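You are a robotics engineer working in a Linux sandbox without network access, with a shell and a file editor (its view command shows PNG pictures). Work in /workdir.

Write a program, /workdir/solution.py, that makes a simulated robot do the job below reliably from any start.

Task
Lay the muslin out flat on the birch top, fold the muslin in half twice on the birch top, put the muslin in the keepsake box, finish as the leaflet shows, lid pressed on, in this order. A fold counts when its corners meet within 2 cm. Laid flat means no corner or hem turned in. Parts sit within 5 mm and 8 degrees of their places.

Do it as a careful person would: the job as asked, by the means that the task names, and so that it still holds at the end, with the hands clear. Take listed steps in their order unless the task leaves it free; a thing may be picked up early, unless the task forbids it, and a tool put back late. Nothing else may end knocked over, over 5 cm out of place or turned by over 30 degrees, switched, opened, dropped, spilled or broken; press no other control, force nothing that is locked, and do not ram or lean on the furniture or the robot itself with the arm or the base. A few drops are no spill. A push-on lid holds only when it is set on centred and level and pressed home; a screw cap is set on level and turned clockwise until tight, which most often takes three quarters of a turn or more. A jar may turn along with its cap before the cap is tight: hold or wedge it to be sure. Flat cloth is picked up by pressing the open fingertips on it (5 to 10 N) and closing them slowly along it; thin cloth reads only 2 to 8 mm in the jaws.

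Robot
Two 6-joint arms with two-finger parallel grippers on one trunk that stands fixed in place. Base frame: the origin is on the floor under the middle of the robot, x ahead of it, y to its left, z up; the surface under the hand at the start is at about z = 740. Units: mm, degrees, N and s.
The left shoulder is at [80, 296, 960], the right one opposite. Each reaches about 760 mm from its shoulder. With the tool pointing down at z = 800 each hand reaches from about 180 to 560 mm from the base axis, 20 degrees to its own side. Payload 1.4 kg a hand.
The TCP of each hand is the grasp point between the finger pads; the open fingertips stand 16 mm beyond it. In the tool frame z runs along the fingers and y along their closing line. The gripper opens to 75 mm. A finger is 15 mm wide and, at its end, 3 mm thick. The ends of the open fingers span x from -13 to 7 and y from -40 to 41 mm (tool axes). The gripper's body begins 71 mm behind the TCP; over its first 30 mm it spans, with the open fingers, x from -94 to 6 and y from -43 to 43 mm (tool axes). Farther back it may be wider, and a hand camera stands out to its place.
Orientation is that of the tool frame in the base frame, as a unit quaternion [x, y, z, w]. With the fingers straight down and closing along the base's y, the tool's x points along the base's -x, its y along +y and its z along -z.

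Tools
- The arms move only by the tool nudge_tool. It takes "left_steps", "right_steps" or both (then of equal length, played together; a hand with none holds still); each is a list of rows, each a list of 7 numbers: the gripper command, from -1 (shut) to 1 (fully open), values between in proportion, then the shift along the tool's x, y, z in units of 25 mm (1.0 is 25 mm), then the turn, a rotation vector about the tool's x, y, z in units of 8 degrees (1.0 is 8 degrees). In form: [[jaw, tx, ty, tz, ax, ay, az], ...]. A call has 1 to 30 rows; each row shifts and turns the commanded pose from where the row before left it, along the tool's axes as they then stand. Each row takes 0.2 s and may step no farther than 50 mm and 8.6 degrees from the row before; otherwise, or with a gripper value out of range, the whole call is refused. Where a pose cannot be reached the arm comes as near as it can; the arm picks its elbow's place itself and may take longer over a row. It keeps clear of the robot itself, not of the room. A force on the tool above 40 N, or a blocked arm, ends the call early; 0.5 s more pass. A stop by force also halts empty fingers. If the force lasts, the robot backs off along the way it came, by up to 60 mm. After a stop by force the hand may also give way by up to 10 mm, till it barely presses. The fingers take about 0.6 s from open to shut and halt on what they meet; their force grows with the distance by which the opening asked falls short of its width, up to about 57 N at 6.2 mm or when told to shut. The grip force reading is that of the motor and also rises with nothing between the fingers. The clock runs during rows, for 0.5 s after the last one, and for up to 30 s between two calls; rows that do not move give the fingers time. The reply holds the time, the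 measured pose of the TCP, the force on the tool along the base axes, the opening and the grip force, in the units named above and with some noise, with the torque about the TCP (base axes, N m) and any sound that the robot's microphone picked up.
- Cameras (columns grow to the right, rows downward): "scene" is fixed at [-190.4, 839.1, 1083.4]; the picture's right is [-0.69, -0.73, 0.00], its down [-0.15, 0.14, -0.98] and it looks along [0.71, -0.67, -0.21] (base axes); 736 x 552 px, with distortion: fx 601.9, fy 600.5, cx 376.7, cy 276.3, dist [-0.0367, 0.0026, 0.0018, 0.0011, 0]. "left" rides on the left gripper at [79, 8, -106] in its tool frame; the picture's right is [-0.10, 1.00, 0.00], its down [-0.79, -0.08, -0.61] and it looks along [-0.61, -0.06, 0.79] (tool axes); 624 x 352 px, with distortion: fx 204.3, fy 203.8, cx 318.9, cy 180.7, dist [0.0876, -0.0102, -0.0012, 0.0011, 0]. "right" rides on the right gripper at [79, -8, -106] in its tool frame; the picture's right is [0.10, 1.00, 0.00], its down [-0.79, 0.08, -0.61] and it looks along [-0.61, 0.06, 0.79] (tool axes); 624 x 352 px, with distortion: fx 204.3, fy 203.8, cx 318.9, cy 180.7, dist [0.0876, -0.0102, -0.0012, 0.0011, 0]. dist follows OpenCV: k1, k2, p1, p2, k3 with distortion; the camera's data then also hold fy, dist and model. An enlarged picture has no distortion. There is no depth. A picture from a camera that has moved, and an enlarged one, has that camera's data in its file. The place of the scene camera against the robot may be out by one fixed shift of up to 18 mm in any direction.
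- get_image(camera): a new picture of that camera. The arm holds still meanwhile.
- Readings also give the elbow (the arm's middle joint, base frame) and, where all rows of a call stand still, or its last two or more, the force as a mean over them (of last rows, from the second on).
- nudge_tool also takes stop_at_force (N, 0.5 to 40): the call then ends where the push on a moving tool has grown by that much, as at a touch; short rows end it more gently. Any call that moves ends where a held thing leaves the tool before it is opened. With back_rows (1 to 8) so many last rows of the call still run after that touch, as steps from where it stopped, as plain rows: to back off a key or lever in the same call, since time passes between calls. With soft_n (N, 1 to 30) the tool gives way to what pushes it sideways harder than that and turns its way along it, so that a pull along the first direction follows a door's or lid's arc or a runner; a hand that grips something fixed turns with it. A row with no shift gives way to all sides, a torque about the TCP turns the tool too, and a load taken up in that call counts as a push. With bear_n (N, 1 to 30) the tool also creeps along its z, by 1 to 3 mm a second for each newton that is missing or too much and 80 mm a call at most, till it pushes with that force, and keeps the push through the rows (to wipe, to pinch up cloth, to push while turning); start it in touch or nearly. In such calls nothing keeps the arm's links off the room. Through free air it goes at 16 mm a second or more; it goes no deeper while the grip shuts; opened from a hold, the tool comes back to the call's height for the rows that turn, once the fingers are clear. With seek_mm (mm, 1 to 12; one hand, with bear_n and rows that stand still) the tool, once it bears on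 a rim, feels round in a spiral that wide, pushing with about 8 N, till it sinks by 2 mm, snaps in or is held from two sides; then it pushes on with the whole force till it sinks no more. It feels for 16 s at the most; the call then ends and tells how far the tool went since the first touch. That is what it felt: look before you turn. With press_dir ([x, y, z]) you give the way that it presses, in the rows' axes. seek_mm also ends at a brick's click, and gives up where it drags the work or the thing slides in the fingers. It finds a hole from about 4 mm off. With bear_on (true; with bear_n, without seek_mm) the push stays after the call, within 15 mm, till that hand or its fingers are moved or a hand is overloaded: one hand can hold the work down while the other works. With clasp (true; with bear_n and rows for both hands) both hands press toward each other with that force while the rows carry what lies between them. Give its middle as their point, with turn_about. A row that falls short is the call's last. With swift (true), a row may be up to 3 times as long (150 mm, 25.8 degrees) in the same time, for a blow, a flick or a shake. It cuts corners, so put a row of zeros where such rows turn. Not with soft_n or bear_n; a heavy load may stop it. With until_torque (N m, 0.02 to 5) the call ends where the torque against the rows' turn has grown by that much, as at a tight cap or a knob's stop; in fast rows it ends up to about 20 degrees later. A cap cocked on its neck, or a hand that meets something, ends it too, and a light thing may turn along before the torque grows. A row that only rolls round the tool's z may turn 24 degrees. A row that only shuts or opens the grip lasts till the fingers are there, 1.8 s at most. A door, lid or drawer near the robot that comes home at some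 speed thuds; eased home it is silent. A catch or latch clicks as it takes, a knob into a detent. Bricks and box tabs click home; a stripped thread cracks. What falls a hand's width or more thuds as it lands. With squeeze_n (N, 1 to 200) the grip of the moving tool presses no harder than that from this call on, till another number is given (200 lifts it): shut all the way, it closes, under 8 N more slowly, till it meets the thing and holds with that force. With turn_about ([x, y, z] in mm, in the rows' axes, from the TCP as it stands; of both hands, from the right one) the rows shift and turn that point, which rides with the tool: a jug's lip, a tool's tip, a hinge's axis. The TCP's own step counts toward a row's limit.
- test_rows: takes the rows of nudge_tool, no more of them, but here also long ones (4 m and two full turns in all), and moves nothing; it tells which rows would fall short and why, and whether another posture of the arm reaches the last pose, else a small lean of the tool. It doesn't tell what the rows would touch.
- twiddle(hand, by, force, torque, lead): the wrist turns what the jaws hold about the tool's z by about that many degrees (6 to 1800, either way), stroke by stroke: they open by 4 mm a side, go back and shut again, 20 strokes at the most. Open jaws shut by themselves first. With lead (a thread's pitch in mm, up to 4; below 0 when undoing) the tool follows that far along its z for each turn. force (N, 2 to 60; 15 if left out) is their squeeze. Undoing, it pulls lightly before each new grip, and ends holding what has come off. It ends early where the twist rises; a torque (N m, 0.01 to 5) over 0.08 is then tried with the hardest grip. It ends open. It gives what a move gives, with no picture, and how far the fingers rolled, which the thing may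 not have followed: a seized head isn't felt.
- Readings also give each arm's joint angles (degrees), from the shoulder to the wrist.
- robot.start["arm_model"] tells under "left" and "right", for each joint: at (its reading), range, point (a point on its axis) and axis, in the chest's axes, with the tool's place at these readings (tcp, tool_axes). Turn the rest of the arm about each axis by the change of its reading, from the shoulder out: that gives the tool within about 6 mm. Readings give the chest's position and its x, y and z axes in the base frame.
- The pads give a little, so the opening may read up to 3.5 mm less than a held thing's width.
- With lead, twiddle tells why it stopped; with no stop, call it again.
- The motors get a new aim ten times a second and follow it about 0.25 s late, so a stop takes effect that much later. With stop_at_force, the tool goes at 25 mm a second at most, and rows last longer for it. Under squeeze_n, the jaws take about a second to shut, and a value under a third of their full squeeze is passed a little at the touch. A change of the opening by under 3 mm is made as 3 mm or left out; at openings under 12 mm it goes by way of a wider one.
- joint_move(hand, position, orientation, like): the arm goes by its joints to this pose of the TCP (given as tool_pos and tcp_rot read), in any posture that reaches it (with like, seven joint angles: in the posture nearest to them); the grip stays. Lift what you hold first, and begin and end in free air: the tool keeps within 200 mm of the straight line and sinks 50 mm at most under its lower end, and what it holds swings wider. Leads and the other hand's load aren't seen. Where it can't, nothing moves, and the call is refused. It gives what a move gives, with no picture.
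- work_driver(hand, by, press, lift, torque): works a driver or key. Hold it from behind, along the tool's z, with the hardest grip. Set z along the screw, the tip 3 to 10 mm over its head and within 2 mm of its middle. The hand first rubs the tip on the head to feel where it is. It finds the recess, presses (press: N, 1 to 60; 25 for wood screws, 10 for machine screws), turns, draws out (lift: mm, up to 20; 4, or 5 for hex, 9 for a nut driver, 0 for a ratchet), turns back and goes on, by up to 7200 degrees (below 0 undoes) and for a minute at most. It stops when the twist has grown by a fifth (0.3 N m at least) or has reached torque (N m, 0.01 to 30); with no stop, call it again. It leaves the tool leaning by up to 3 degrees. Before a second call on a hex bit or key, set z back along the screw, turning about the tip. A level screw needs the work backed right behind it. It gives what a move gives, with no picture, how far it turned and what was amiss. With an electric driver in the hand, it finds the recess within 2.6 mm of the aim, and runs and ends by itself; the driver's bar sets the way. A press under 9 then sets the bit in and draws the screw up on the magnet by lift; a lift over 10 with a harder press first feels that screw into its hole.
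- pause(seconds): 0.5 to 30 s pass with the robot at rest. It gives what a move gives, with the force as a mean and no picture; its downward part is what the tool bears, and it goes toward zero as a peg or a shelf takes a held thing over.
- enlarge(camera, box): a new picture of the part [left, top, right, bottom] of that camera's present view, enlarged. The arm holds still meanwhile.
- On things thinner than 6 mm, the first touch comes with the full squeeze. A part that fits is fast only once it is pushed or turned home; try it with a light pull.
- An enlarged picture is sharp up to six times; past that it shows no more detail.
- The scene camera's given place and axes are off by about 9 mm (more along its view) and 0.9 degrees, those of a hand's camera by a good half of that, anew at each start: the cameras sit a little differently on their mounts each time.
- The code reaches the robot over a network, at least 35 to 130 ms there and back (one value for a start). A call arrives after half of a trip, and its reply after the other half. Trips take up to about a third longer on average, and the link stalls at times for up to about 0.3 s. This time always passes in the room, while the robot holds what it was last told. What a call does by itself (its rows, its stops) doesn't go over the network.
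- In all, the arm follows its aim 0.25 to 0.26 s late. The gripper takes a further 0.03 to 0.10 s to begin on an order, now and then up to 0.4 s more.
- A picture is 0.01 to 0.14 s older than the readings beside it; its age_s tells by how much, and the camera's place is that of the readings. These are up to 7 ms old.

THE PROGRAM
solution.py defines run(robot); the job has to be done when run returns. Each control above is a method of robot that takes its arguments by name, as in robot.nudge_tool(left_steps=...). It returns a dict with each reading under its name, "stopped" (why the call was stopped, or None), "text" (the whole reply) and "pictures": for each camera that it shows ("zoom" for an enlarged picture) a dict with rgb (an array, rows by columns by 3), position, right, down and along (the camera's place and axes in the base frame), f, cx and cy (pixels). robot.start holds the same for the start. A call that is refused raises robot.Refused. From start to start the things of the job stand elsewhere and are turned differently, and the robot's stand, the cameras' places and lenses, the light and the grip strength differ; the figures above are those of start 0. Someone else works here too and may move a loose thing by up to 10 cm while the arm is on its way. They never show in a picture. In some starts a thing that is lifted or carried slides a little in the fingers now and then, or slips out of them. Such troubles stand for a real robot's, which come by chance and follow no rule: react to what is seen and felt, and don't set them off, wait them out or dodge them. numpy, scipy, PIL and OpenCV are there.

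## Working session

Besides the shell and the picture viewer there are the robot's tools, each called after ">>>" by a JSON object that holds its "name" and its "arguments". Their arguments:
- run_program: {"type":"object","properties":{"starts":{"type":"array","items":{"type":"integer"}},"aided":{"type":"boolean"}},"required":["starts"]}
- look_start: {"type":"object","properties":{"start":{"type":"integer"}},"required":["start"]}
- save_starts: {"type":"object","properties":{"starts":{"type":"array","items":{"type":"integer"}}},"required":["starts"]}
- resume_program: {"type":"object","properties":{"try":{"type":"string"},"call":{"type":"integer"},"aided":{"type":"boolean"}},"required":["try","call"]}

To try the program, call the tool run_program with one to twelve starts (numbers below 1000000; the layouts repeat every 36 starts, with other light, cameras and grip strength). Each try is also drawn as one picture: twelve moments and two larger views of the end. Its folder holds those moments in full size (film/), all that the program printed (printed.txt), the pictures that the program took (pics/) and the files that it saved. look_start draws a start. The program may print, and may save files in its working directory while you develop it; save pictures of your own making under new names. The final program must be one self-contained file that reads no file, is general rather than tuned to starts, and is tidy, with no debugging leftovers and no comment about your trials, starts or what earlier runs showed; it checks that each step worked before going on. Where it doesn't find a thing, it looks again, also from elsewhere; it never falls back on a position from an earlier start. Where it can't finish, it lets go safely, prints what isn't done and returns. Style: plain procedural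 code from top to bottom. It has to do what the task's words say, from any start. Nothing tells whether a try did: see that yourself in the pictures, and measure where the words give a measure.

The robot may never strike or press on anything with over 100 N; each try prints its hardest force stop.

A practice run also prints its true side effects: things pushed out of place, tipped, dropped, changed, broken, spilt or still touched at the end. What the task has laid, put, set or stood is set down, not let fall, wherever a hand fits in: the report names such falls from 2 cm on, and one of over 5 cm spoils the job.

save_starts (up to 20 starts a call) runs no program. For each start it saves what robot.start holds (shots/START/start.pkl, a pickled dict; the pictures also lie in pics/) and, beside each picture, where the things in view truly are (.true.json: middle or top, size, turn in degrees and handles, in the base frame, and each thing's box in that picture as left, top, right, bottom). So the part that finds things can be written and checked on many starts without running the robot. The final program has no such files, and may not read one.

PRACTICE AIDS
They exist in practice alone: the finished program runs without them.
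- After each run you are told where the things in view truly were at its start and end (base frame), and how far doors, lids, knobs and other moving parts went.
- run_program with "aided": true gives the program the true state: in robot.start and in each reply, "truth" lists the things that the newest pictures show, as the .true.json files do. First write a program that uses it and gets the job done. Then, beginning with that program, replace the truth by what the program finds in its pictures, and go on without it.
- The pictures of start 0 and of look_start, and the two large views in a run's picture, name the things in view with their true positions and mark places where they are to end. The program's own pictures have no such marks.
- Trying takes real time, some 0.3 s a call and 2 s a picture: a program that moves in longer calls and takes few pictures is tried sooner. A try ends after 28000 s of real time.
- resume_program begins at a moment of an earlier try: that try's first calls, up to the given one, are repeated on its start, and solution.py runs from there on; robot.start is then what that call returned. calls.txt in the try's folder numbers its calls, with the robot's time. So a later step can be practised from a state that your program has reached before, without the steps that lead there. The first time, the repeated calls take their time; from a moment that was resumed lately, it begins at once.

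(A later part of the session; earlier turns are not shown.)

```bash
cd /workdir && cat src/p1_arm.py
```

```text
"""Lay out and fold the muslin, pack the keepsake box as the leaflet shows, and press its lid on.

Lengths are in mm and angles in degrees, in the base frame. A pose is (position, rotation matrix).
"""
import cv2
import numpy as np
from scipy.ndimage import map_coordinates
from scipy.spatial.transform import Rotation

HANDS = ('left', 'right')
SIDE = {'left': 1, 'right': -1}
X, Y, Z = np.eye(3)
TABLE = 740.
FINGERTIP = 16.
JOINT_RANGE = np.array([[-140, 140], [-88, 118], [16, 175], [-88, 88], [-88, 88], [-118, 118.]])
HAND_HULL = np.array([[79, 0, -106], [-94, -43, -71], [-94, 43, -71], [6, -43, -71], [6, 43, -71.]])
TRUNK_FRONT, TRUNK_TOP = 190., 895.

STATE = {}                                          # the robot and its newest readings
AIM = {}                                            # each hand's commanded pose, as the motors read
JAW = {}                                            # each hand's commanded opening
ERROR = {hand: np.zeros(15) for hand in HANDS}      # joint offsets, camera shift and turn, shoulder shift
THINGS = {}                                         # the pose in which each thing was last seen


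# ---------------------------------------------------------------- geometry

def turn(vector):
    return cv2.Rodrigues(np.radians(np.asarray(vector, float)))[0]


def turn_vector(rotation):
    return Rotation.from_matrix(rotation).as_rotvec(degrees=True)


def unit(vector):
    return vector / np.linalg.norm(vector)


def distance(a, b):
    return np.linalg.norm(np.asarray(a)[..., :2] - np.asarray(b)[..., :2], axis=-1)


def bearing(vector):
    return np.degrees(np.arctan2(vector[1], vector[0]))


def heading(yaw):
    return turn(yaw * Z)[:, 0]


def wrap(angle, period=360):
    return (angle + period / 2) % period - period / 2


def at_height(point, z):
    return np.array([point[0], point[1], z], float)


def placed(points, pose):
    return np.asarray(points) @ pose[1].T + pose[0]


def downward(yaw=0., pitch=0., roll=0.):
    """A tool that points down, faces along yaw, and has its fingertips swung forward by pitch."""
    return turn(yaw * Z) @ turn(-pitch * Y) @ turn(roll * X) @ np.diag([-1., 1., -1.])


# ---------------------------------------------------------------- kinematics

def shoulder(hand):
    return np.array([60., 300. * SIDE[hand], 960.])


def azimuth(hand, point):
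    return bearing(np.asarray(point)[:2] - shoulder(hand)[:2])


def tool_pose(hand, q):
    rotation = turn(q[0] * Z)
    position = shoulder(hand) + rotation @ [20, 0, 0]
    for angle, link in zip(q[1:4], ([0, 0, 264.2], [-59.8, 0, 245], [0, 0, 73.8])):
        rotation = rotation @ turn(angle * Y)
        position = position + rotation @ link
    rotation = rotation @ turn(q[4] * X) @ turn(q[5] * Z)
    return position + rotation @ [44.1, 0, 166.6], rotation


def joints(hand, pose):
    """The joint angles for a pose; beyond the arm's length, those of the stretched arm."""
    position, rotation = pose
    wrist = position - rotation @ [44.1, 0, 166.6] - shoulder(hand)
    swing = bearing(wrist)
    local = turn(-swing * Z) @ rotation
    side = np.degrees(np.arcsin(-local[1, 2]))
    pitch = np.degrees(np.arctan2(local[0, 2], local[2, 2])) % 360
    roll = bearing((turn(-side * X) @ turn(-pitch * Y) @ local)[:, 0])
    out = np.hypot(*wrist[:2]) - 20 - 73.8 * np.sin(np.radians(pitch))
    up = wrist[2] - 73.8 * np.cos(np.radians(pitch))
    bend = np.arccos(np.clip((out ** 2 + up ** 2 - 264.2 ** 2 - 252.2 ** 2) / (2 * 264.2 * 252.2), -1, 1))
    upper = np.degrees(np.arctan2(out, up) - np.arctan2(252.2 * np.sin(bend), 264.2 + 252.2 * np.cos(bend)))
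    elbow = np.degrees(bend) + 13.72
    return np.array([swing, upper, elbow, pitch - upper - elbow, side, roll])


def slack(q, error):
    """How far the joints truly stand from their readings: fixed offsets and the elbow's sag."""
    return error[:6] + [0, 0, .55 * np.sin(np.radians(q[1] + q[2] - 14)), 0, 0, 0]


def true_pose(hand, q, error=None):
    error = ERROR[hand] if error is None else error
    position, rotation = tool_pose(hand, q + slack(q, error))
    return position + error[12:], rotation


def read_joints(hand, pose):
    q = joints(hand, (pose[0] - ERROR[hand][12:], pose[1]))
    return q - slack(q, ERROR[hand])


def reachable(hand, pose, margin=3.):
    q, hull = read_joints(hand, pose), placed(HAND_HULL, pose)
    return bool(np.all(q > JOINT_RANGE[:, 0] + margin) and np.all(q < JOINT_RANGE[:, 1] - margin) and q[2] > 35
                and np.all((hull[:, 0] > TRUNK_FRONT + margin) | (hull[:, 2] > TRUNK_TOP)))


def leaning(hand, position, rotation):
    """That pose, leant outward as little as the arm needs to reach it."""
    axis = heading(azimuth(hand, position) - 90)
    for lean in range(0, 70, 2):
        pose = np.asarray(position, float), turn(lean * axis) @ rotation
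        if reachable(hand, pose):
            return pose
    raise RuntimeError(f'the {hand} hand cannot reach {np.round(position)}')


def pitched(hand, ends, yaw, least=0):
    """The pose with the fingers' ends at that point, closing level, and pitched as little as the arm needs."""
    for pitch in range(least, 50, 2):
        rotation = downward(yaw, pitch)
        pose = ends - rotation @ [0, 0, FINGERTIP], rotation
        if reachable(hand, pose, 5) and reachable(hand, (pose[0] + 25 * Z, rotation), 2):
            return pose
    return None


def raised(hand, pose, height):
    return leaning(hand, pose[0] + height * Z, pose[1])


# ---------------------------------------------------------------- motion

def reading(hand):
    reply = STATE['reply']
    return np.array(reply[hand + '_tool_pos'], float), Rotation.from_quat(reply[hand + '_tcp_rot']).as_matrix()


def where(hand):
    return true_pose(hand, joints(hand, reading(hand)))


def aimed(hand):
    return true_pose(hand, joints(hand, AIM[hand]))


def opening(hand):
    return STATE['reply'][hand + '_gripper_width']


def step_count(a, b, step, spin=None):
    angle = np.linalg.norm(turn_vector(a[1].T @ b[1]))
    return max(1, int(np.ceil(max(np.linalg.norm(b[0] - a[0]) / step, angle / (spin or min(7.5, step / 4 + 2))))))


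def between(a, b, part):
    return a[0] + (b[0] - a[0]) * part, a[1] @ turn(turn_vector(a[1].T @ b[1]) * part)


def route(hand, a, b, step=40., count=None):
    """Poses along the straight line from a to b; by way of the joints where that is out of reach."""
    count = count or step_count(a, b, step)
    path = [between(a, b, (i + 1) / count) for i in range(count)]
    if all(reachable(hand, pose, .5) for pose in path[:-1]):
        return path
    first, last = read_joints(hand, a), read_joints(hand, b)
    while True:
        path = [true_pose(hand, first + (last - first) * (i + 1) / count) for i in range(count)]
        if all(step_count(u, v, step) == 1 for u, v in zip([a] + path, path)):
            return path
        count += 1


def rows_for(paths, jaw):
    """The rows that take the hands along their paths; long steps are split, and AIM and JAW follow."""
    rows = {hand: [] for hand in paths}
    JAW.update({} if jaw is None else dict.fromkeys(paths, float(jaw)))
    for i in range(max(len(path) for path in paths.values())):
        legs = {hand: (AIM[hand], tool_pose(hand, read_joints(hand, path[min(i, len(path) - 1)])))
                for hand, path in paths.items()}
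        count = max(step_count(*leg, 48, 8.3) for leg in legs.values())
        for hand, leg in legs.items():
            for part in np.arange(1, count + 1) / count:
                (position, rotation), AIM[hand] = AIM[hand], between(*leg, part)
                step = np.r_[rotation.T @ (AIM[hand][0] - position) / 25, turn_vector(rotation.T @ AIM[hand][1]) / 8]
                rows[hand].append([JAW[hand] / 37.5 - 1] + np.round(step, 6).tolist())
    return rows


def play(paths, jaw=None, rest=0, **options):
    """Runs the hands along paths of true poses. False if they were stopped on the way."""
    rows = rows_for({hand: path + path[-1:] * rest for hand, path in paths.items()}, jaw)
    for first in range(0, max(map(len, rows.values())), 30):
        steps = {hand + '_steps': rows[hand][first:first + 30] for hand in paths}
        reply = STATE['reply'] = STATE['robot'].nudge_tool(**steps, **options)
        if reply['stopped'] or 'as far as' in reply['text']:
            for hand in paths:
                AIM[hand] = reading(hand)
                if not reply['stopped']:
                    renew_aim(hand)
            return False
    return True


def renew_aim(hand):
    """Gives the robot the hand's aim outright, after rows that it could not follow to their end."""
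    try:
        STATE['reply'] = STATE['robot'].joint_move(hand=hand, position=AIM[hand][0].tolist(),
                                                   orientation=Rotation.from_matrix(AIM[hand][1]).as_quat().tolist())
    except STATE['robot'].Refused:
        pass


def move(hand, *poses, step=40., jaw=None, rest=0, **options):
    path = [aimed(hand)]
    for pose in poses:
        path += route(hand, path[-1], pose, step)
    return play({hand: path[1:]}, jaw, rest, **options)


def shift(hand, offset, **options):
    position, rotation = aimed(hand)
    return move(hand, leaning(hand, position + offset, rotation), **options)


def move_both(poses, step=40., jaw=None, rest=0, count=None, **options):
    count = count or max(step_count(aimed(hand), pose, step) for hand, pose in poses.items())
    paths = {hand: route(hand, aimed(hand), pose, step, count) for hand, pose in poses.items()}
    return play(paths, jaw, rest, **options)


def corrected(hand, pose, gain=.85):
    """The hand's aim, moved on by what the hand still lacks of that pose."""
    (position, rotation), aim = where(hand), aimed(hand)
    return aim[0] + gain * (pose[0] - position), turn(gain * turn_vector(pose[1] @ rotation.T)) @ aim[1]


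def home_in(poses, tolerance=2.5, rounds=3):
    for _ in range(rounds):
        off = {hand: pose for hand, pose in poses.items() if np.linalg.norm(pose[0] - where(hand)[0]) > tolerance}
        if not off:
            return
        move_both({hand: corrected(hand, pose) for hand, pose in off.items()}, step=15)


def grip(hands, *widths, **options):
    """Sets the fingers to these openings in turn, with the arms at rest."""
    rows = [[width / 37.5 - 1, 0, 0, 0, 0, 0, 0] for width in widths]
    STATE['reply'] = STATE['robot'].nudge_tool(**{hand + '_steps': rows for hand in hands}, **options)
    JAW.update(dict.fromkeys(hands, float(widths[-1])))


def steady(*hands):
    """A dying wiggle of all joints, which works off their friction so that the hands come to their aims."""
    swings = np.outer([1, 1, -.9, -.9, .7, .7, -.5, -.5, .3, .3, -.15, 0], [.7, 1, -1, 1, 1, 1])
    play({hand: [true_pose(hand, joints(hand, AIM[hand]) + swing) for swing in swings] for hand in hands})


def rest_pose(hand):
    return np.array([280., 300. * SIDE[hand], 980.]), downward()


def park(hand, **options):
    move(hand, leaning(hand, *rest_pose(hand)), **options)
```

```bash
cd /workdir && cat src/p3_cloth.py
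```

```text
# ---------------------------------------------------------------- room for the hands

MUSLIN = 271.
RING = np.array([[-44, 0, 0] + 50 * heading(a) for a in range(0, 360, 30)])
HAND_SHAPE = np.vstack([RING - z * Z for z in (71, 120, 166)]
                       + [[[x, y, z] for x in (55, 100) for y in (-28, 28) for z in (-95, -125)]]
                       + [[[0, y, z] for y in (-30, 30) for z in (FINGERTIP, -12, -40)]])
OBSTACLES = (('box', (104, 104, 70)), ('lid', (108, 108, 20)), ('lid', (20, 20, 48)), ('tray', (28, 100, 20)))


def clear(pose, margin=10):
    """Whether a hand in that pose stays off the box, the lid and the tray."""
    return not any(np.all(abs((placed(HAND_SHAPE, pose) - THINGS[name][0]) @ THINGS[name][1]) < np.add(size, margin), 1).any()
                   for name, size in OBSTACLES)


def apart(poses):
    left, right = (placed(HAND_SHAPE, poses[hand]) for hand in HANDS)
    return np.linalg.norm(left[:, None] - right, axis=-1).min() > 45


def lane(forward=0., left=0., z=TABLE):
    """A point of the free lane between box and lid, measured from the middle of its near end."""
    return at_height(STATE['lane'] + [forward, left, 0], z)


# ---------------------------------------------------------------- seeing the muslin

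def muslin_outline(views, middle):
    """Points 2 mm apart round the part of the table that some view shows green and none shows bare."""
    grid = ground(middle, (640, 840), TABLE + 2, 1.5)
    pixels = [project(view, grid) for view in views]
    green, wood = (np.any([sample(colour(view, name), at) > 0 for view, at in zip(views, pixels)], 0)
                   for name in ('green', 'wood'))
    mask = cv2.morphologyEx(np.uint8(green & ~wood), cv2.MORPH_OPEN, np.ones((3, 3), np.uint8))
    contours = cv2.findContours(mask, cv2.RETR_EXTERNAL, cv2.CHAIN_APPROX_NONE)[0]
    if not contours or max(map(cv2.contourArea, contours)) < 1500:
        return None
    cells = max(contours, key=cv2.contourArea)[:, 0]
    points = grid[cells[:, 1], cells[:, 0], :2]
    points = (points + np.roll(points, 1, 0) + np.roll(points, -1, 0)) / 3
    run = np.r_[0, np.cumsum(distance(points[1:], points[:-1]))]
    along = np.arange(0, run[-1], 2)
    return np.stack([np.interp(along, run, points[:, 0]), np.interp(along, run, points[:, 1]), 0 * along + TABLE], 1)


def see_muslin():
    for height, aside in ((1020, 150), (1100, 260)):
        move_both({hand: leaning(hand, lane(120, aside * SIDE[hand], height), downward(-80 * SIDE[hand], 12))
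                   for hand in HANDS}, jaw=75, rest=2)
        views = [picture(hand) for hand in HANDS]
        edge = muslin_outline(views, lane(120))
        if edge is not None:
            return views, edge
    raise RuntimeError('the muslin is not to be seen')


def spread(edge):
    """The share of the muslin's area that its outline covers."""
    return cv2.contourArea(np.float32(edge[:, :2])) / MUSLIN ** 2


def tips(views, edge):
    """The outline's tips: place, way inward, and doubt that it is a free corner, which is sharp and unshaded."""
    def angles(steps):
        a, b = ((np.roll(edge, s, 0) - edge)[:, :2] @ [1, 1j] for s in (steps, -steps))
        return np.degrees(np.angle(a / b)) % 360, np.angle(a / abs(a) + b / abs(b), deg=True)

    (wide, inward), (fine, _) = angles(15), angles(5)
    if np.mean(wide) > 180:
        wide, fine = 360 - wide, 360 - fine
    sharpest = np.min([np.roll(wide + fine, s) for s in range(-12, 13)], 0)
    grid = ground(edge.mean(0), (460, 460), TABLE + 2, 2.)
    mask = cv2.fillPoly(np.zeros(grid.shape[:2], np.uint8), [np.int32((edge - grid[0, 0])[:, 1::-1] / 2 + .5)], 1)
    inside = grid[cv2.erode(mask, np.ones((5, 5), np.uint8)) > 0]
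    levels = [sample(view['rgb'][..., 1], project(view, inside)) for view in views]
    light = np.min([level / (np.percentile(level, 70) + .01) for level in levels], 0)
    found = []
    for i in np.nonzero((wide + fine == sharpest) & (wide < 140))[0]:
        shade = 1 - np.percentile(np.r_[light[distance(inside, edge[i]) < 40], 1], 5)
        doubt = max(wide[i] - 95, 0) / 20 + max(fine[i] - 120, 0) / 30 + 3 * np.clip(shade - .1, 0, .5)
        found.append((edge[i], heading(inward[i]), doubt))
    return found


def rectangle(edge):
    """The outline's enclosing rectangle: its pose, its length and width, and the outline's four corners."""
    middle, size, yaw = cv2.minAreaRect(np.float32(edge[:, :2]))
    size = np.array(size if abs(wrap(yaw, 180)) < 45 else size[::-1])
    pose = at_height(middle, TABLE), turn(wrap(yaw, 90) * Z)
    corners = {(end, hand): edge[np.argmax(edge @ pose[1] @ [end, SIDE[hand], 0])] for end in (-1, 1) for hand in HANDS}
    return pose, size, corners


def corner_gaps(edge):
    pose, size, corners = rectangle(edge)
    return np.array([distance(point, placed([end * size[0] / 2, SIDE[hand] * size[1] / 2, 0], pose))
                     for (end, hand), point in corners.items()])


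def is_square(edge):
    return spread(edge) > .9 and rectangle(edge)[1].min() > MUSLIN - 14


# ---------------------------------------------------------------- handling the muslin

LAY = [(70, 296), (45, 294), (22, 290), (8, 284), (0, 278), (0, 274), (0, 272), (0, 272), (0, 272), (25, 265),
       (50, 258), (78, 249), (106, 236), (135, 217), (163, 192), (191, 162), (219, 131), (247, 99), (275, 68)]
ARCH = [(.04, 30), (.13, 54), (.25, 74), (.38, 86), (.5, 90), (.62, 84), (.75, 68), (.86, 48), (.94, 30)]


def pinch_pose(hand, spot, yaw, pitch):
    rotation = downward(yaw, pitch)
    pose = spot - rotation @ [np.clip(pitch, -5, 5), 0, FINGERTIP], rotation
    fits = reachable(hand, pose, 5) and reachable(hand, (pose[0] + 25 * Z, rotation), 2) and clear(pose)
    return pose if fits else None


def corner_pinch(hand, tip, yaw, pitch):
    """The pose in which one finger lands inside that tip and the other beside the cloth, so that the edge rides up."""
    point, inward = tip[:2]
    closing = heading(yaw + 90) * np.sign(heading(yaw + 90) @ inward)
    return pinch_pose(hand, point + 20 * inward - (13 - 6 * STATE['misses']) * closing, yaw, pitch)


def facing(hand, trail):
    return -SIDE[hand] * (85 + STATE['k'] * trail)


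def pair_poses(ends, trail):
    """Poses in which the hands face each other and pinch two tips; trail tells if the cloth lies beyond them."""
    axis, options = bearing(ends['left'][0] - ends['right'][0]) - 90, {}
    for hand in HANDS:
        tries = [(splay ** 2 + pitch ** 2, corner_pinch(hand, ends[hand], axis + facing(hand, trail) + splay, pitch))
                 for splay in (-45, -30, -15, 0, 15, 30, 45) for pitch in range(8, 45, 6)]
        options[hand] = [option for option in tries if option[1]]
    pairs = [(a + b, {'left': left, 'right': right}) for a, left in options['left'] for b, right in options['right']]
    return next((poses for _, poses in sorted(pairs, key=lambda pair: pair[0]) if apart(poses)), None)


def single_pose(hand, spot, closing):
    """The most upright pose with the fingers' ends at that spot, closing about along that way."""
    tries = [(splay, pitch, flip) for splay in (0, -15, 15, -30, 30) for pitch in range(-16, 41, 8) for flip in (-90, 90)]
    for splay, pitch, flip in sorted(tries, key=lambda option: 2 * option[0] ** 2 + option[1] ** 2):
        yaw = bearing(closing) + flip + splay
        pose = abs(wrap(yaw - azimuth(hand, spot))) < 100 and pinch_pose(hand, spot, yaw, pitch)
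        if pose:
            return pose
    return None


def holding(hand):
    return JAW[hand] == 0 and opening(hand) > .5


def lift(hands, height, **options):
    return move_both({hand: raised(hand, aimed(hand), height) for hand in hands}, **options)


def pinch(poses, width=38., press=12.):
    """Presses the open fingertips on the cloth and closes them along it. True if every hand holds some."""
    move_both({hand: raised(hand, pose, 100) for hand, pose in poses.items()}, jaw=width)
    near = {hand: (pose[0] + 14 * Z, pose[1]) for hand, pose in poses.items()}
    if move_both(near, step=25):
        home_in(near, 2.5, 2)
        lift(poses, -14 - press, step=6)
        grip(poses, 0)
        lift(poses, 14 + press, step=12)
    held = all(holding(hand) for hand in poses)
    STATE['misses'] = 0 if held else (STATE['misses'] + 1) % 4
    if not held:
        let_go(list(poses))
    return held


def let_go(hands):
    grip(hands, 60)
    lift(hands, 110, step=30)


def abreast(middle, half, trail, axis=90.):
    """Poses of the hands facing each other across middle, leant back as far as their reach and their bodies need."""
    poses, least = {}, int(np.clip((120 - half) * .55, 8, 42))
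    for hand in HANDS:
        point, yaw = middle + SIDE[hand] * half * heading(axis), axis - 90 + facing(hand, trail)
        tries = [(point, downward(yaw + ease * SIDE[hand] * trail, pitch))
                 for ease in (0, 10, 20, 30) for pitch in range(least, least + (23 if point[2] < 800 else 1), 2)]
        poses[hand] = (next((pose for pose in tries if reachable(hand, pose, 5)), None)
                       or leaning(hand, point, downward(axis - 90 - 85 * SIDE[hand], least)))
    return poses


def glide(poses, **options):
    return play({hand: [pair[hand] for pair in poses] for hand in HANDS}, **options)


def span():
    return distance(where('left')[0], where('right')[0])


def runway(trail, run, height):
    return lane(170 + trail * (165 - run), 0, TABLE + height)


def hang(trail, tension):
    """Lifts the muslin and draws the hands apart until it is taut between them. Gives half of their distance."""
    left, right = (aimed(hand)[0] for hand in HANDS)
    half, axis = min(span() / 2, 120), bearing(left - right)
    start, end = at_height((left + right) / 2, 860), runway(trail, 120, 292)
    lift(HANDS, 45)
    move_both(abreast(start, half, 0, np.clip(axis, 30, 150)))
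    glide([abreast(start + part * (end - start), half, trail * part, axis + (90 - axis) * max(part, .3))
           for part in np.linspace(0, 1, 8)[1:]], rest=1)
    lag = min(2 * half - span(), 0)
    while half < 136 and 2 * half - span() < tension + lag and all(map(holding, HANDS)):
        half += 5
        move_both(abreast(end, half, trail))
    return span() / 2


def lay(half, trail):
    """Lets the hanging muslin down while the hands draw it along the lane, so that its lower hem trails."""
    height = STATE['height']
    glide([abreast(runway(trail, run, z), half, trail) for run, z in LAY])
    poses = abreast(runway(trail, 310 - height / 2, FINGERTIP + height), half - STATE['ease'], trail)
    move_both(poses, step=15)
    home_in(poses, 4, 1)
    let_go(HANDS)


def best_pair(views, edge, dice, avoid):
    """Pinch poses on the two tips that most likely are neighbouring corners, and the side where the cloth lies."""
    found, options = tips(views, edge), []
    for left in found:
        for right in found:
            gap = left[0] - right[0]
            length = np.linalg.norm(gap)
            if length < 70 or abs(bearing(gap) - 90) > 75:
                continue
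            across = np.cross(edge - left[0], gap)[:, 2] / length
            trail = np.sign(across.mean())
            cost = (left[2] + right[2] + min(across.max(), -across.min()) / 30 + abs(bearing(gap) - 90) / 90
                    + min(abs(length - 262) / 35, 2.5) + (length > 295) * 2 + dice() + avoid.get(trail, 0))
            options.append((cost, {'left': left, 'right': right}, trail))
    for _, ends, trail in sorted(options, key=lambda option: option[0]):
        poses = pair_poses(ends, trail)
        if poses:
            return poses, trail
    return None, 0


def drop_in_lane(hand):
    """Carries what one hand holds of the muslin over the lane and lets it down there."""
    rotation = downward(-40 * SIDE[hand])
    lift([hand], 150)
    move(hand, *(leaning(hand, lane(x, y * SIDE[hand], z), rotation)
                 for x, y, z in ((200, 0, 1100), (220, -30, 1020), (160, 20, 900), (60, 70, 790))), step=30)
    let_go([hand])


def nearer_hand(point):
    """The hand on that point's side of the lane; the other one is moved out of its way."""
    hand = HANDS[int(point[1] < lane()[1])]
    park(HANDS[hand == 'left'])
    return hand


def fetch_muslin(views, edge):
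    """Takes the muslin by one tip and brings it into the lane."""
    for point, inward, _ in sorted(tips(views, edge), key=lambda tip: tip[2] + distance(tip[0], lane(130)) / 100):
        hand = nearer_hand(point)
        pose = single_pose(hand, point + 12 * inward, inward)
        if pose:
            return pinch({hand: pose}) and drop_in_lane(hand)
    raise RuntimeError('the muslin lies out of reach')


def shake_out(poses, trail, tension):
    """Hangs the muslin between the hands and lays it down again. True if both hands kept their hold."""
    if not pinch(poses):
        return False
    half = hang(trail, tension)
    held = [hand for hand in HANDS if holding(hand)]
    if len(held) == 2:
        lay(half, trail)
    elif held:
        park(HANDS[held[0] == 'left'], jaw=75)
        drop_in_lane(held[0])
    return len(held) == 2


def pull_corner(edge, key, hover):
    """Takes one corner of the nearly square muslin and draws it out. Hovering, it finds only a flap on top."""
    pose, size, corners = rectangle(edge)
    inward = -unit(pose[1] @ [key[0], SIDE[key[1]], 0])
    point = placed([key[0] * size[0] / 2, SIDE[key[1]] * size[1] / 2, 0], pose)
    point = point + inward * ((corners[key] - point) @ inward) if hover else corners[key]
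    hand = nearer_hand(point)
    grasp = single_pose(hand, point + 6 * inward, inward)
    if not grasp or not (pinch({hand: grasp}, 60, -2) if hover else pinch({hand: grasp})):
        STATE['misses'] = 0
        return False
    goal = grasp[0] - 14 * inward + 22 * Z, grasp[1]
    goal = goal if reachable(hand, goal) and clear(goal) else raised(hand, grasp, 22)
    move(hand, raised(hand, grasp, 36), goal, step=12)
    let_go([hand])
    return True


def flatten():
    """Works on the muslin until it lies flat in the lane, and gives its outline then."""
    dice, avoid, pulled, turn_over, before = np.random.default_rng(1), {}, {}, True, 0
    for attempt in range(24):
        views, edge = see_muslin()
        (middle, rotation), size, corners = rectangle(edge)
        gaps = dict(zip(corners, corner_gaps(edge)))
        turned = [key for key in corners if gaps[key] > (25 if pulled.get(key) else 13)]
        if is_square(edge):
            in_lane = abs(middle[1] - lane()[1]) < 35 and abs(middle[0] - lane(150)[0]) < 35 and abs(bearing(rotation[:, 0])) < 12
            if not turned and spread(edge) > .96 - attempt * .002 and in_lane:
                return edge
            key = max((key for key in turned if key not in pulled), key=gaps.get, default=None)
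            if key:
                a, b = (corners[key] - corners[other] for other in ((-key[0], key[1]), (key[0], HANDS[key[1] == 'left'])))
                found = [tip for tip in tips(views, edge) if distance(tip[0], corners[key]) < 10 and tip[2] < 1.6]
                pulled[key] = pull_corner(edge, key, not found)
                continue
            hidden = [key for key in turned if not pulled[key]]
            if hidden:
                turn_over, avoid = True, {-hidden[0][0]: 6}
        stale = spread(edge) < min(before + .05, .8)
        poses, trail = best_pair(views, edge, lambda: dice.random() * (2 * stale + STATE['misses']), avoid)
        before = spread(edge)
        if not poses:
            fetch_muslin(views, edge)
            continue
        trail = -trail if turn_over or spread(edge) < .45 else trail
        if shake_out(poses, trail, 5 if is_square(edge) else 12):
            avoid, pulled, turn_over = {trail: 2.5}, {}, False
    raise RuntimeError('the muslin does not lie flat')


def fold_forward(edge):
    """Brings the far corners onto the near ones."""
    pose, _, corners = rectangle(edge)
    poses = pair_poses({hand: (corners[1, hand], -unit(pose[1] @ [1, SIDE[hand], 0])) for hand in HANDS}, -1)
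    if not poses or not pinch(poses):
        return False
    axis = bearing(corners[-1, 'left'] - corners[-1, 'right'])
    start, half = (where('left')[0] + where('right')[0]) / 2, span() / 2 + 1
    goal = (corners[-1, 'left'] + corners[-1, 'right']) / 2 + 13 * heading(axis - 90)
    glide([abreast(at_height(start + part * (goal - start), TABLE + FINGERTIP + z), half, 2 * part - 1, axis)
           for part, z in ARCH])
    poses = abreast(at_height(goal, TABLE + FINGERTIP + 10), half, 1, axis)
    move_both(poses, step=15)
    home_in(poses, 2, 3)
    held = all(map(holding, HANDS))
    let_go(HANDS)
    return held


def fold_sideways(edge):
    """Brings the right end of the folded strip onto its left end."""
    pose, size, corners = rectangle(edge)
    forward, left = pose[1][:, 0], pose[1][:, 1]
    park('right')
    grasp = single_pose('left', corners[-1, 'right'] + STATE['along'] * forward + (4 + 6 * STATE['misses']) * left, left)
    if not grasp or not pinch({'left': grasp}):
        return False
    start = where('left')[0]
    goal = start + corners[-1, 'left'] - corners[-1, 'right'] - 18 * left
    play({'left': [leaning('left', at_height(start + part * (goal - start), TABLE + FINGERTIP + z), grasp[1])
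                   for part, z in ARCH]})
    poses = {'left': leaning('left', at_height(goal, TABLE + FINGERTIP + 12), grasp[1])}
    move_both(poses, step=15)
    home_in(poses, 2, 3)
    held = holding('left')
    grip(['left'], 36)
    lift(['left'], 110, step=30)
    return held


def stow_muslin(edge):
    """Takes the folded muslin by its last crease, draws it over the rim and lays it in the front of the box."""
    pose, size, _ = rectangle(edge)
    park('right')
    grasp = single_pose('left', placed([-10, 6 + 6 * STATE['misses'] - size[1] / 2, 0], pose), pose[1][:, 1])
    if not grasp or not pinch({'left': grasp}, 50):
        return False
    box = THINGS['box']
    rotation = box[1] @ downward()
    way = [(grasp[0] + [0, y, z], grasp[1]) for y, z in ((20, 60), (50, 120), (70, 170))]
    way += [(placed([-40, y, z], box), rotation) for y, z in ((-130, 190), (-60, 170), (0, 125), (35, 75), (50, 32))]
    move('left', *(leaning('left', *pose) for pose in way), step=22)
    held = holding('left')
    grip(['left'], 30)
    lift(['left'], 110, step=30)
    return held
```

```bash
cd /workdir && cat src/p2_see.py; cat dev/x0.py dev/x1.py dev/x2.py dev/dbg.py dev/mk.sh
```

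```text
# ---------------------------------------------------------------- pictures

BALANCE = {}                                        # colour gains that give the wood one hue in both cameras
MOUNT = {}                                          # each camera's given pose in its tool's axes


def balance_colours(hand, rgb):
    pixels = cv2.blur(rgb.astype(np.float32), (3, 3)).reshape(-1, 3) + 4
    red, blue = np.log(pixels[:, 0] / pixels[:, 1]), np.log(pixels[:, 2] / pixels[:, 1])
    warm = (pixels[:, 0] > 70) & (red > .1) & (blue < -.2)
    warm &= blue < np.median(blue[warm])
    gains = np.exp([.17 - np.median(red[warm]), 0, -.33 - np.median(blue[warm])])
    BALANCE[hand] = (gains / np.median(pixels[warm, 1])).astype(np.float32)


def as_view(hand, shot):
    position, rotation = reading(hand)
    axes = np.array([shot['right'], shot['down'], shot['along']]).T
    return {'hand': hand, 'rgb': shot['rgb'] * BALANCE[hand], 'joints': joints(hand, reading(hand)),
            'mount': (rotation.T @ (shot['position'] - position), rotation.T @ axes),
            'focal': np.array([shot['f'], shot.get('fy', shot['f'])]), 'centre': np.array([shot['cx'], shot['cy']]),
            'dist': np.array(shot.get('dist', np.zeros(5)), float)}


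def picture(hand):
    return as_view(hand, STATE['robot'].get_image(camera=hand)['pictures'][hand])


def camera(view, error=None, play_in_joints=0):
    error = ERROR[view['hand']] if error is None else error
    position, rotation = true_pose(view['hand'], view['joints'] + play_in_joints, error)
    return position + rotation @ (view['mount'][0] + error[6:9]), rotation @ view['mount'][1] @ turn(error[9:12])


def project(view, points, eye=None):
    """Where points show in the picture; far outside it for those that the lens does not take in."""
    position, rotation = eye or camera(view)
    local = (points - position) @ rotation
    u, v = np.moveaxis(local[..., :2] / np.maximum(local[..., 2:], 1e-3), -1, 0)
    k1, k2, p1, p2, k3 = view['dist']
    r = np.minimum(u * u + v * v, 6)
    gain = 1 + r * (k1 + r * (k2 + r * k3))
    bent = [u * gain + 2 * p1 * u * v + p2 * (r + 2 * u * u), v * gain + p1 * (r + 2 * v * v) + 2 * p2 * u * v]
    return np.stack(bent, -1) * view['focal'] + view['centre']


def sample(image, pixels, outside=0.):
    return map_coordinates(image, [pixels[..., 1], pixels[..., 0]], order=1, cval=outside, output=float)


def colour(view, name):
    """A map of the picture that is positive where it shows that colour."""
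    if name not in view:
        r, g, b = np.moveaxis(cv2.GaussianBlur(view['rgb'], (0, 0), .7) + .03, -1, 0)
        red, blue = np.log(r / g), np.log(b / g)
        view[name] = {
            'dark': lambda: .36 - np.maximum(np.maximum(r, g), b),
            'blue': lambda: np.minimum(blue - red - .12, blue + .02),
            'green': lambda: np.minimum(-red - .04, .04 - blue),
            'red': lambda: red - blue / 2 - .62,
            'wood': lambda: np.minimum(np.minimum(red - .03, .4 - red), -blue - .14),
            'white': lambda: .16 - np.hypot(red - .01, blue + .02),
        }[name]()
        if name != 'dark':
            view[name] = np.minimum(view[name], .1 - colour(view, 'dark'))
    return view[name]


def ground(middle, size, z, step):
    """A level grid of points about middle; its rows go along x and its columns along y."""
    spans = [middle[i] + np.arange(-size[i] / 2, size[i] / 2 + step / 2, step) for i in range(2)]
    xs, ys = np.meshgrid(*spans, indexing='ij')
    return np.dstack([xs, ys, np.full_like(xs, z)])


# ---------------------------------------------------------------- fitting shapes to outlines

def cuboid(size, bottom=0., spacing=6.):
    """Points on a cuboid's edges, each with the edge's direction and the normals of its two faces."""
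    low, high = np.array([[-size[0] / 2, -size[1] / 2, bottom], [size[0] / 2, size[1] / 2, bottom + size[2]]])
    axes, edges = np.eye(3), []
    for along, a, b in ((0, 1, 2), (1, 0, 2), (2, 0, 1)):
        for sign_a, sign_b in ((-1, -1), (-1, 1), (1, -1), (1, 1)):
            corner = np.where(axes[a] * sign_a + axes[b] * sign_b > 0, high, low)
            for run in np.arange(spacing / 2, size[along] - 1, spacing):
                edges.append([corner + axes[along] * run, axes[along], axes[a] * sign_a, axes[b] * sign_b])
    return np.array(edges)


BOX_SIZE, LID_SIZE = (208., 208., 70.), (216., 216., 20.)
BOX_EDGES, LID_EDGES = cuboid(BOX_SIZE), cuboid(LID_SIZE)


def outline(view, edges, pose, eye):
    """Those edge points that bound the shape in this view: the points, their pixels and outward normals."""
    points = placed(edges[:, 0], pose)
    along, face_a, face_b = (edges[:, i] @ pose[1].T for i in (1, 2, 3))
    pixels = project(view, points, eye)
    keep = np.sum((eye[0] - points) * face_a, 1) * np.sum((eye[0] - points) * face_b, 1) < 0
    keep &= np.all((pixels > 4) & (pixels < np.array(view['rgb'].shape[1::-1]) - 5), 1)
    points, pixels = points[keep], pixels[keep]
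    normals = (project(view, points + along[keep], eye) - pixels)[:, ::-1] * [1, -1]
    outward = project(view, points + (face_a + face_b)[keep], eye) - pixels
    normals *= (np.sign(np.sum(normals * outward, 1)) / np.linalg.norm(normals, axis=1))[:, None]
    return edges[keep, 0], pixels, normals


def borders(view, expected, inner, outer, weights, reach):
    """Moves each outline point along its normal to where the inner colour meets an outer one."""
    points, pixels, normals = expected
    offsets = np.arange(-reach - 2.5, reach + 2.6, .5)
    line = pixels[:, None] + offsets[:, None] * normals[:, None]
    level = sample(view['rgb'] @ np.float32(weights), line)
    fall = level[:, 3:-7] - level[:, 7:-3]
    beyond = np.max([sample(colour(view, name), line) for name in outer], 0)
    valid = (sample(colour(view, inner), line)[:, :-10] > 0) & (beyond[:, 10:] > 0) & (fall > .05)
    offsets, rows = offsets[5:-5], np.arange(len(points))[:, None]
    best = np.argmax(fall * valid * (1 - .4 * abs(offsets) / reach), 1)[:, None]
    near = np.clip(best + np.arange(-2, 3), 0, len(offsets) - 1)
    share = np.maximum(fall[rows, near] - fall[rows, best] / 2, 1e-9)
    found = pixels + normals * (np.sum(offsets[near] * share, 1) / share.sum(1))[:, None]
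    keep = valid[rows, best].ravel()
    return points[keep], found[keep], normals[keep]


def blue_borders(view, edges, pose, eye, reach):
    return borders(view, outline(view, edges, pose, eye), 'blue', ('wood', 'white'), (-1, 0, 1), reach)


def gaps(view, seen, pose, eye):
    points, pixels, normals = seen
    return np.sum((project(view, placed(points, pose), eye) - pixels) * normals, 1)


def improve(misfit, x, scale):
    """One least-squares step. misfit gives gaps, of which the wide ones count less, and doubts in units of one."""
    gap, doubt = misfit(x)
    errors = np.r_[gap, doubt]
    slopes = np.array([np.concatenate(misfit(x + nudge)) - errors for nudge in np.eye(len(x)) * 1e-3]) / 1e-3
    weights = np.r_[.3 / (scale ** 2 + gap ** 2), np.ones(len(doubt))]
    return x - np.linalg.solve((slopes * weights) @ slopes.T, slopes @ (weights * errors))


def nudged(pose, change):
    return pose[0] + change[:3], turn(change[3:6]) @ pose[1]


# ---------------------------------------------------------------- calibration

CALIBRATION_POSES = {                               # x, y, z, yaw, pitch, roll
    'left': [(290, 340, 990, -60, 30, 0), (290, 200, 1020, -80, -10, 20), (310, 280, 890, -80, 0, 30),
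             (310, 120, 890, -60, 10, 30), (290, -30, 960, 20, -15, -10), (300, 70, 890, 40, -10, -30),
             (310, 340, 920, 70, -20, -30)],
    'right': [(290, -170, 890, -60, -20, 20), (300, 10, 890, -30, 0, -10), (320, 0, 950, 0, 10, 0),
              (380, -10, 960, 30, 10, 10), (300, -90, 900, 70, 30, -20), (260, -270, 970, 80, 20, 0),
              (290, -300, 900, 30, 20, 20)]}
FINGER_ENDS = np.array([[5.3, -39.8, FINGERTIP], [5.3, 39.8, FINGERTIP]])


def square_matches(view, grid, step):
    """For each yaw and place on the grid, how well a blue square of the lid's size fits the view there."""
    pixels = project(view, grid)
    evidence = np.float32(sample(colour(view, 'blue'), pixels) > 0) - (sample(colour(view, 'wood'), pixels) > 0)
    local = ground((0, 0), (360, 360), 0, step)
    matches = []
    for yaw in range(0, 90, 5):
        size = np.max(abs(local @ turn(yaw * Z)), -1)
        pattern = np.float32(size < 108) - 1.5 * np.float32((size > 112) & (size < 135))
        matches.append(cv2.filter2D(evidence, -1, pattern / np.sum(size < 108), borderType=cv2.BORDER_CONSTANT))
    return np.array(matches)


def rough_squares(views):
    """Rough poses of the two blue squares on the table: the box, which stands to the left, and the lid."""
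    grid = ground((380, 0), (560, 1160), TABLE + 40, 8.)
    matches = np.array([square_matches(view, grid, 8.) for view in views])
    total, poses = np.maximum(matches.max(1), 0).sum(0), []
    for _ in range(2):
        middle = grid.reshape(-1, 3)[total.argmax()]
        yaw = 5. * np.maximum(matches[:, :, distance(grid, middle) < 50].max(2), 0).sum(0).argmax()
        poses.append((at_height(middle, TABLE), turn(wrap(yaw, 90) * Z)))
        total[distance(grid, middle) < 210] = 0
    return sorted(poses, key=lambda pose: -pose[0][1])


def finger_ends(views):
    """The pixels of the open fingers' ends, which stand still while the background changes."""
    zoom = 4
    level = np.percentile([view['rgb'][..., 0] for view in views], 70, axis=0).astype(np.float32)
    level = cv2.resize(level, None, fx=zoom, fy=zoom, interpolation=cv2.INTER_CUBIC)
    ends = []
    for guess in project(views[0], FINGER_ENDS, views[0]['mount']):
        left, top = ((guess - 30) * zoom).astype(int)
        window = level[top:top + 60 * zoom, left:left + 60 * zoom]
        dark = np.uint8(window < (np.percentile(window, 3) + np.percentile(window, 65)) / 2)
        _, labels, stats, _ = cv2.connectedComponentsWithStats(dark)
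        rows, columns = np.nonzero(labels == 1 + stats[1:, 4].argmax())
        ends.append([columns[rows <= rows.min() + zoom].mean() + left, rows.min() + top])
    return (np.array(ends) + .5) / zoom - .5


def fit_arms(views):
    """Finds both arms' errors, and the poses of box and lid, that explain all views. Gives the worst view's gap."""
    rough = rough_squares(views)
    own = {hand: [view for view in views if view['hand'] == hand] for hand in HANDS}
    ends = {hand: finger_ends(own[hand]) for hand in HANDS}
    arm = [.7, .7, 1, 2.5, 2.5, 2.5, 6, 6, 6, .4, .4, .4, 15, 6, 4]
    backlash = [.2, .08, .08, .15, .15, .15] * len(views)
    spread = np.r_[arm, arm, [50, 50, .7, .01, .01, 15], [50, 50, 6, 2, 2, 15], backlash]
    x = np.zeros(len(spread))

    def unpack(x):
        errors = {'left': x[:15], 'right': x[15:30]}
        eyes = [camera(view, errors[view['hand']], play) for view, play in zip(views, x[42:].reshape(-1, 6))]
        return errors, [nudged(rough[0], x[30:36]), nudged(rough[1], x[36:42])], eyes

    def arm_doubts(hand, error):
        """The fingers' ends show where they are, and the readings are right within millimetres at rest."""
        view, q = own[hand][0], joints(hand, rest_pose(hand))
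        eye = view['mount'][0] + error[6:9], view['mount'][1] @ turn(error[9:12])
        return np.r_[(project(view, FINGER_ENDS, eye) - ends[hand]).ravel() / .6,
                     (true_pose(hand, q, error)[0] - tool_pose(hand, q)[0]) / 4]

    def view_gaps(x):
        _, poses, eyes = unpack(x)
        return [np.concatenate([gaps(view, part, pose, eye) for part, pose in zip(both, poses)])
                for view, both, eye in zip(views, seen, eyes)]

    def misfit(x):
        return np.concatenate(view_gaps(x)), np.r_[x / spread, arm_doubts('left', x[:15]), arm_doubts('right', x[15:30])]

    for reach in (40, 30, 22, 15, 9, 5, 3, 3):
        _, poses, eyes = unpack(x)
        seen = [[blue_borders(view, edges, pose, eye, reach) for edges, pose in zip((BOX_EDGES, LID_EDGES), poses)]
                for view, eye in zip(views, eyes)]
        x = improve(misfit, x, reach / 5)
    errors, (THINGS['box'], THINGS['lid']), _ = unpack(x)
    ERROR.update(errors)
    return max(np.median(abs(gap)) if len(gap) > 15 else np.inf for gap in view_gaps(x))


def calibrate():
    for _ in range(3):
        views = []
        for hand in HANDS:
            ERROR[hand] = np.zeros(15)
            park(hand, jaw=75)
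        for hand in HANDS:
            for pose in CALIBRATION_POSES[hand]:
                move(hand, (np.array(pose[:3], float), downward(*pose[3:])), rest=2)
                views.append(picture(hand))
            park(hand)
        if fit_arms(views) < .5:
            return
    raise RuntimeError('the box and its lid were not found')


def begin(robot):
    STATE.update(robot=robot, reply=robot.start)
    for hand in HANDS:
        AIM[hand], JAW[hand] = reading(hand), 75.
        balance_colours(hand, robot.start['pictures'][hand]['rgb'])
        MOUNT[hand] = as_view(hand, robot.start['pictures'][hand])['mount']
STARTS = {-190.4: 0, -1076.1: 1, -183.2: 2, -150.0: 3, 141.5: 4, 91.3: 5, 145.1: 6, -69.2: 7, 124.0: 8, -431.3: 9, -166.3: 10, 167.9: 11, -263.1: 12, -59.2: 13, -333.3: 14, -29.3: 15, -257.6: 16, 33.6: 17, -447.9: 18, 11.2: 19, -254.6: 20, -1.5: 21, -322.0: 22, 37.2: 23, -107.8: 24, -93.2: 25, -201.4: 26, -19.9: 27, -260.4: 28, 120.2: 29, 113.9: 30, 21.8: 31, 89.6: 32, -731.4: 33, 38.0: 34, -196.0: 35}
def start_no(robot):
    return STARTS[round(float(robot.start['pictures']['scene']['position'][0]), 1)]
def T(name): return np.array(DBG['truth'][name]['centre'])
def slide_box(to):
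    pos, rot = THINGS['box']; yaw = wrap(bearing(rot[:, 0]), 90)
    pose = pitched('left', placed([-10, -102, 52], THINGS['box']), yaw)
    move('left', raised('left', pose, 45), jaw=30); home_in({'left': raised('left', pose, 45)}, 4)
    move('left', pose, step=20); grip(['left'], 0); state('left', 'box held')
    goal = (pose[0] + at_height(to - pos, 0), pose[1]); move('left', corrected('left', goal, 1), step=15); home_in({'left': goal})
    THINGS['box'] = pos + at_height(where('left')[0] - pose[0], 0), rot
    grip(['left'], 30); shift('left', 50 * Z); say('box', THINGS['box'][0], T('keepsake box'))
def lid_aside():
    box = THINGS['box'][0]; pos, rot = THINGS['lid']; yaw = wrap(bearing(rot[:, 0]), 90)
    x = max(box[0] - 65, 235); y = box[1] - 560
    for n in ('toy brick', 'tooth tin'):
        if T(n)[0] < x + 108 + 38: y = max(y, T(n)[1] + 108 + 40)
    pose = pitched('right', placed([0, 0, 25], THINGS['lid']), 10 + yaw / 2)
    move('right', raised('right', pose, 45), jaw=55); home_in({'right': raised('right', pose, 45)}, 3)
    move('right', pose, step=20); home_in({'right': pose}); grip(['right'], 0); state('right', 'lid held')
    goal = np.array([x, y, pose[0][2]]), turn(-yaw * Z) @ pose[1]
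    move('right', raised('right', pose, 40), raised('right', goal, 40), step=25); home_in({'right': raised('right', goal, 40)}, 4)
    shift('right', -48 * Z, step=15); state('right', 'lid down'); grip(['right'], 55); shift('right', 60 * Z); say('lid', goal[0], T('keepsake lid'), DBG['truth']['keepsake lid']['yaw'])
def prepare(robot):
    begin(robot); calibrate(); STATE['home'] = THINGS['box']; b = THINGS['box'][0]
    STATE['mid'] = b[1] - 228; STATE['near'] = max(b[0] - 90, 245)
    lid_aside(); park('right'); slide_box(b + 55 * Y); park('left')
def zoom_at(hand, p, half=40):
    v = picture(hand); u = project(v, np.array(p, float)); b = np.clip([u[0] - half, u[1] - half * .56, u[0] + half, u[1] + half * .56], 0, [623, 351, 623, 351])
    as_view(hand, STATE['robot'].enlarge(camera=hand, box=[int(x) for x in b])['pictures']['zoom'])
def tip_pose(h, p, z, yaw): return next(filter(None, (pinch_pose(h, at_height(p, TABLE + z), yaw, k) for k in (0, 8, 16, 24, 32, 40))))
def corners(): return np.array(DBG['truth']['muslin']['own_corners'])
def gaze(h, p, yaw, pitch=20, back=60, half=70):
    R = downward(yaw, pitch); move(h, leaning(h, p + R @ [-25, 0, -back], R), jaw=75, rest=2); zoom_at(h, p, half)
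def shake(hands, v, n):
    rows = {}
    for h in hands:
        d = AIM[h][1].T @ np.array(v, float) / 25; rows[h + '_steps'] = [[-1, *(s * d).tolist(), 0, 0, 0] for s in [1, -1] * n] + [[-1, 0, 0, 0, 0, 0, 0]] * 4
    STATE['reply'] = STATE['robot'].nudge_tool(swift=True, **rows)
def down_at(h, p, z, yaw, jaw=0):
    move(h, tip_pose(h, p, 60, yaw), jaw=jaw); move(h, tip_pose(h, p, 10, yaw), step=20); home_in({h: tip_pose(h, p, 10, yaw)}, 1.5)
    shift(h, (z - 10) * Z, step=5); state(h, 'down')
def inspect(tag, k):
    picture('right'); c = muslin(tag)[k]; h = 'left' if c[1] > lane()[1] else 'right'
    move(h, leaning(h, c + [0, -25 * SIDE[h], 75], downward(-80 * SIDE[h], 5)), jaw=75, rest=2); zoom_at(h, c, 90); muslin('   seen'); shift(h, 80 * Z)


# ================= development layer
import pickle, time, traceback
np.set_printoptions(precision=1, suppress=True, linewidth=220)
DBG = {'views': [], 'calls': 0, 'truth': {}, 'marks': {}}
def say(*a):
    if 'out' not in DBG: DBG['out'] = open('out.txt', 'w')
    print(f"[{DBG['calls']} t{STATE['reply']['time_s']:.0f}]", *a, file=DBG['out'], flush=True)
def callers(): return [f.name for f in traceback.extract_stack() if f.name not in ('<module>', 'run', 'main', 'call', 'callers', 'as_view', 'picture', '<listcomp>', 'play')][-5:]
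class Proxy:
    def __init__(self, robot): self.robot = robot; self.start = robot.start; self.Refused = robot.Refused; self.note(robot.start)
    def note(self, r):
        if 'truth' in r: DBG['truth'].update({t['name']: t for t in r['truth']})
    def __getattr__(self, name):
        def call(**k):
            try: r = getattr(self.robot, name)(**k)
            except self.Refused as e: say('  REFUSED', name, str(e)[:200], callers()); raise
            DBG['calls'] += 1; self.note(r)
            if name in ('nudge_tool', 'joint_move', 'pause'):
                odd = [l[:230] for l in r['text'].split('\n') if not l.startswith(('left_', 'right_', 'chest', 'time_s', 'truth', 'head', 'stops so far')) and 'joints allow' not in l]
                if odd: say('  !!', name, odd, callers(), *[(h, joints(h, AIM[h]), np.array(r[h + '_joint angles'])) for h in HANDS if h + '_steps' in k])
            return r
        return call
_as_view = as_view
def as_view(hand, shot):
    v = _as_view(hand, shot)
    DBG['views'].append(dict({k: w for k, w in v.items() if k != 'rgb'}, png=cv2.imencode('.png', shot['rgb'])[1], gain=BALANCE[hand], call=DBG['calls'],
        tag=callers(), truth=dict(DBG['truth']), things=dict(THINGS), jaw=JAW.get(hand), t=STATE['reply']['time_s']))
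    return v
def muslin(tag=''):
    m = DBG['truth'].get('muslin', {})
    say(tag, 'muslin', ' '.join(f'({c[0]:.0f},{c[1]:.0f},{c[2] - 740:.0f})' for c in m.get('own_corners', [])), m.get('lies_open'), m.get('top_z'), {k: v for k, v in m.items() if 'fold' in k})
    return np.array(m.get('own_corners'))
def state(hand, tag=''):
    r = STATE['reply']; say(' ', tag, hand, where(hand)[0], 'aim', aimed(hand)[0], 'F', r.get(hand + '_mean force', r[hand + '_wrist_force']), 'w', opening(hand), r[hand + '_grip_force'])
def mark(name):
    DBG['marks'][name] = pickle.dumps(dict(call=DBG['calls'], AIM=AIM, JAW=JAW, ERROR=ERROR, THINGS=THINGS, BALANCE=BALANCE, MOUNT=MOUNT, STATE={k: v for k, v in STATE.items() if k not in ('robot', 'reply')})); say('MARK', name)
def restore(robot, blob):
    d = pickle.loads(blob); STATE.update(robot=robot, reply=robot.start)
    for k in ('AIM', 'JAW', 'ERROR', 'THINGS', 'BALANCE', 'MOUNT', 'STATE'): globals()[k].update(d[k])
def run(robot):
    t = time.time()
    try: main(Proxy(robot))
    except Exception: say(traceback.format_exc()); print('EXC', traceback.format_exc().split('\n')[-2])
    finally:
        say('end; real', round(time.time() - t))
        pickle.dump(dict(views=DBG['views'], error=ERROR, things=THINGS, mount=MOUNT, marks=DBG['marks'], state={k: v for k, v in STATE.items() if k not in ('robot', 'reply')}, extra=DBG.get('extra')), open('log.pkl', 'wb'))
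cd /workdir; cat src/p[1-8]*.py > dev/sol.py; F=""; for n in "$@"; do F="$F dev/$n.py"; done; cat dev/sol.py dev/dbg.py dev/x0.py $F > solution.py; python3 -m py_compile solution.py; date
```

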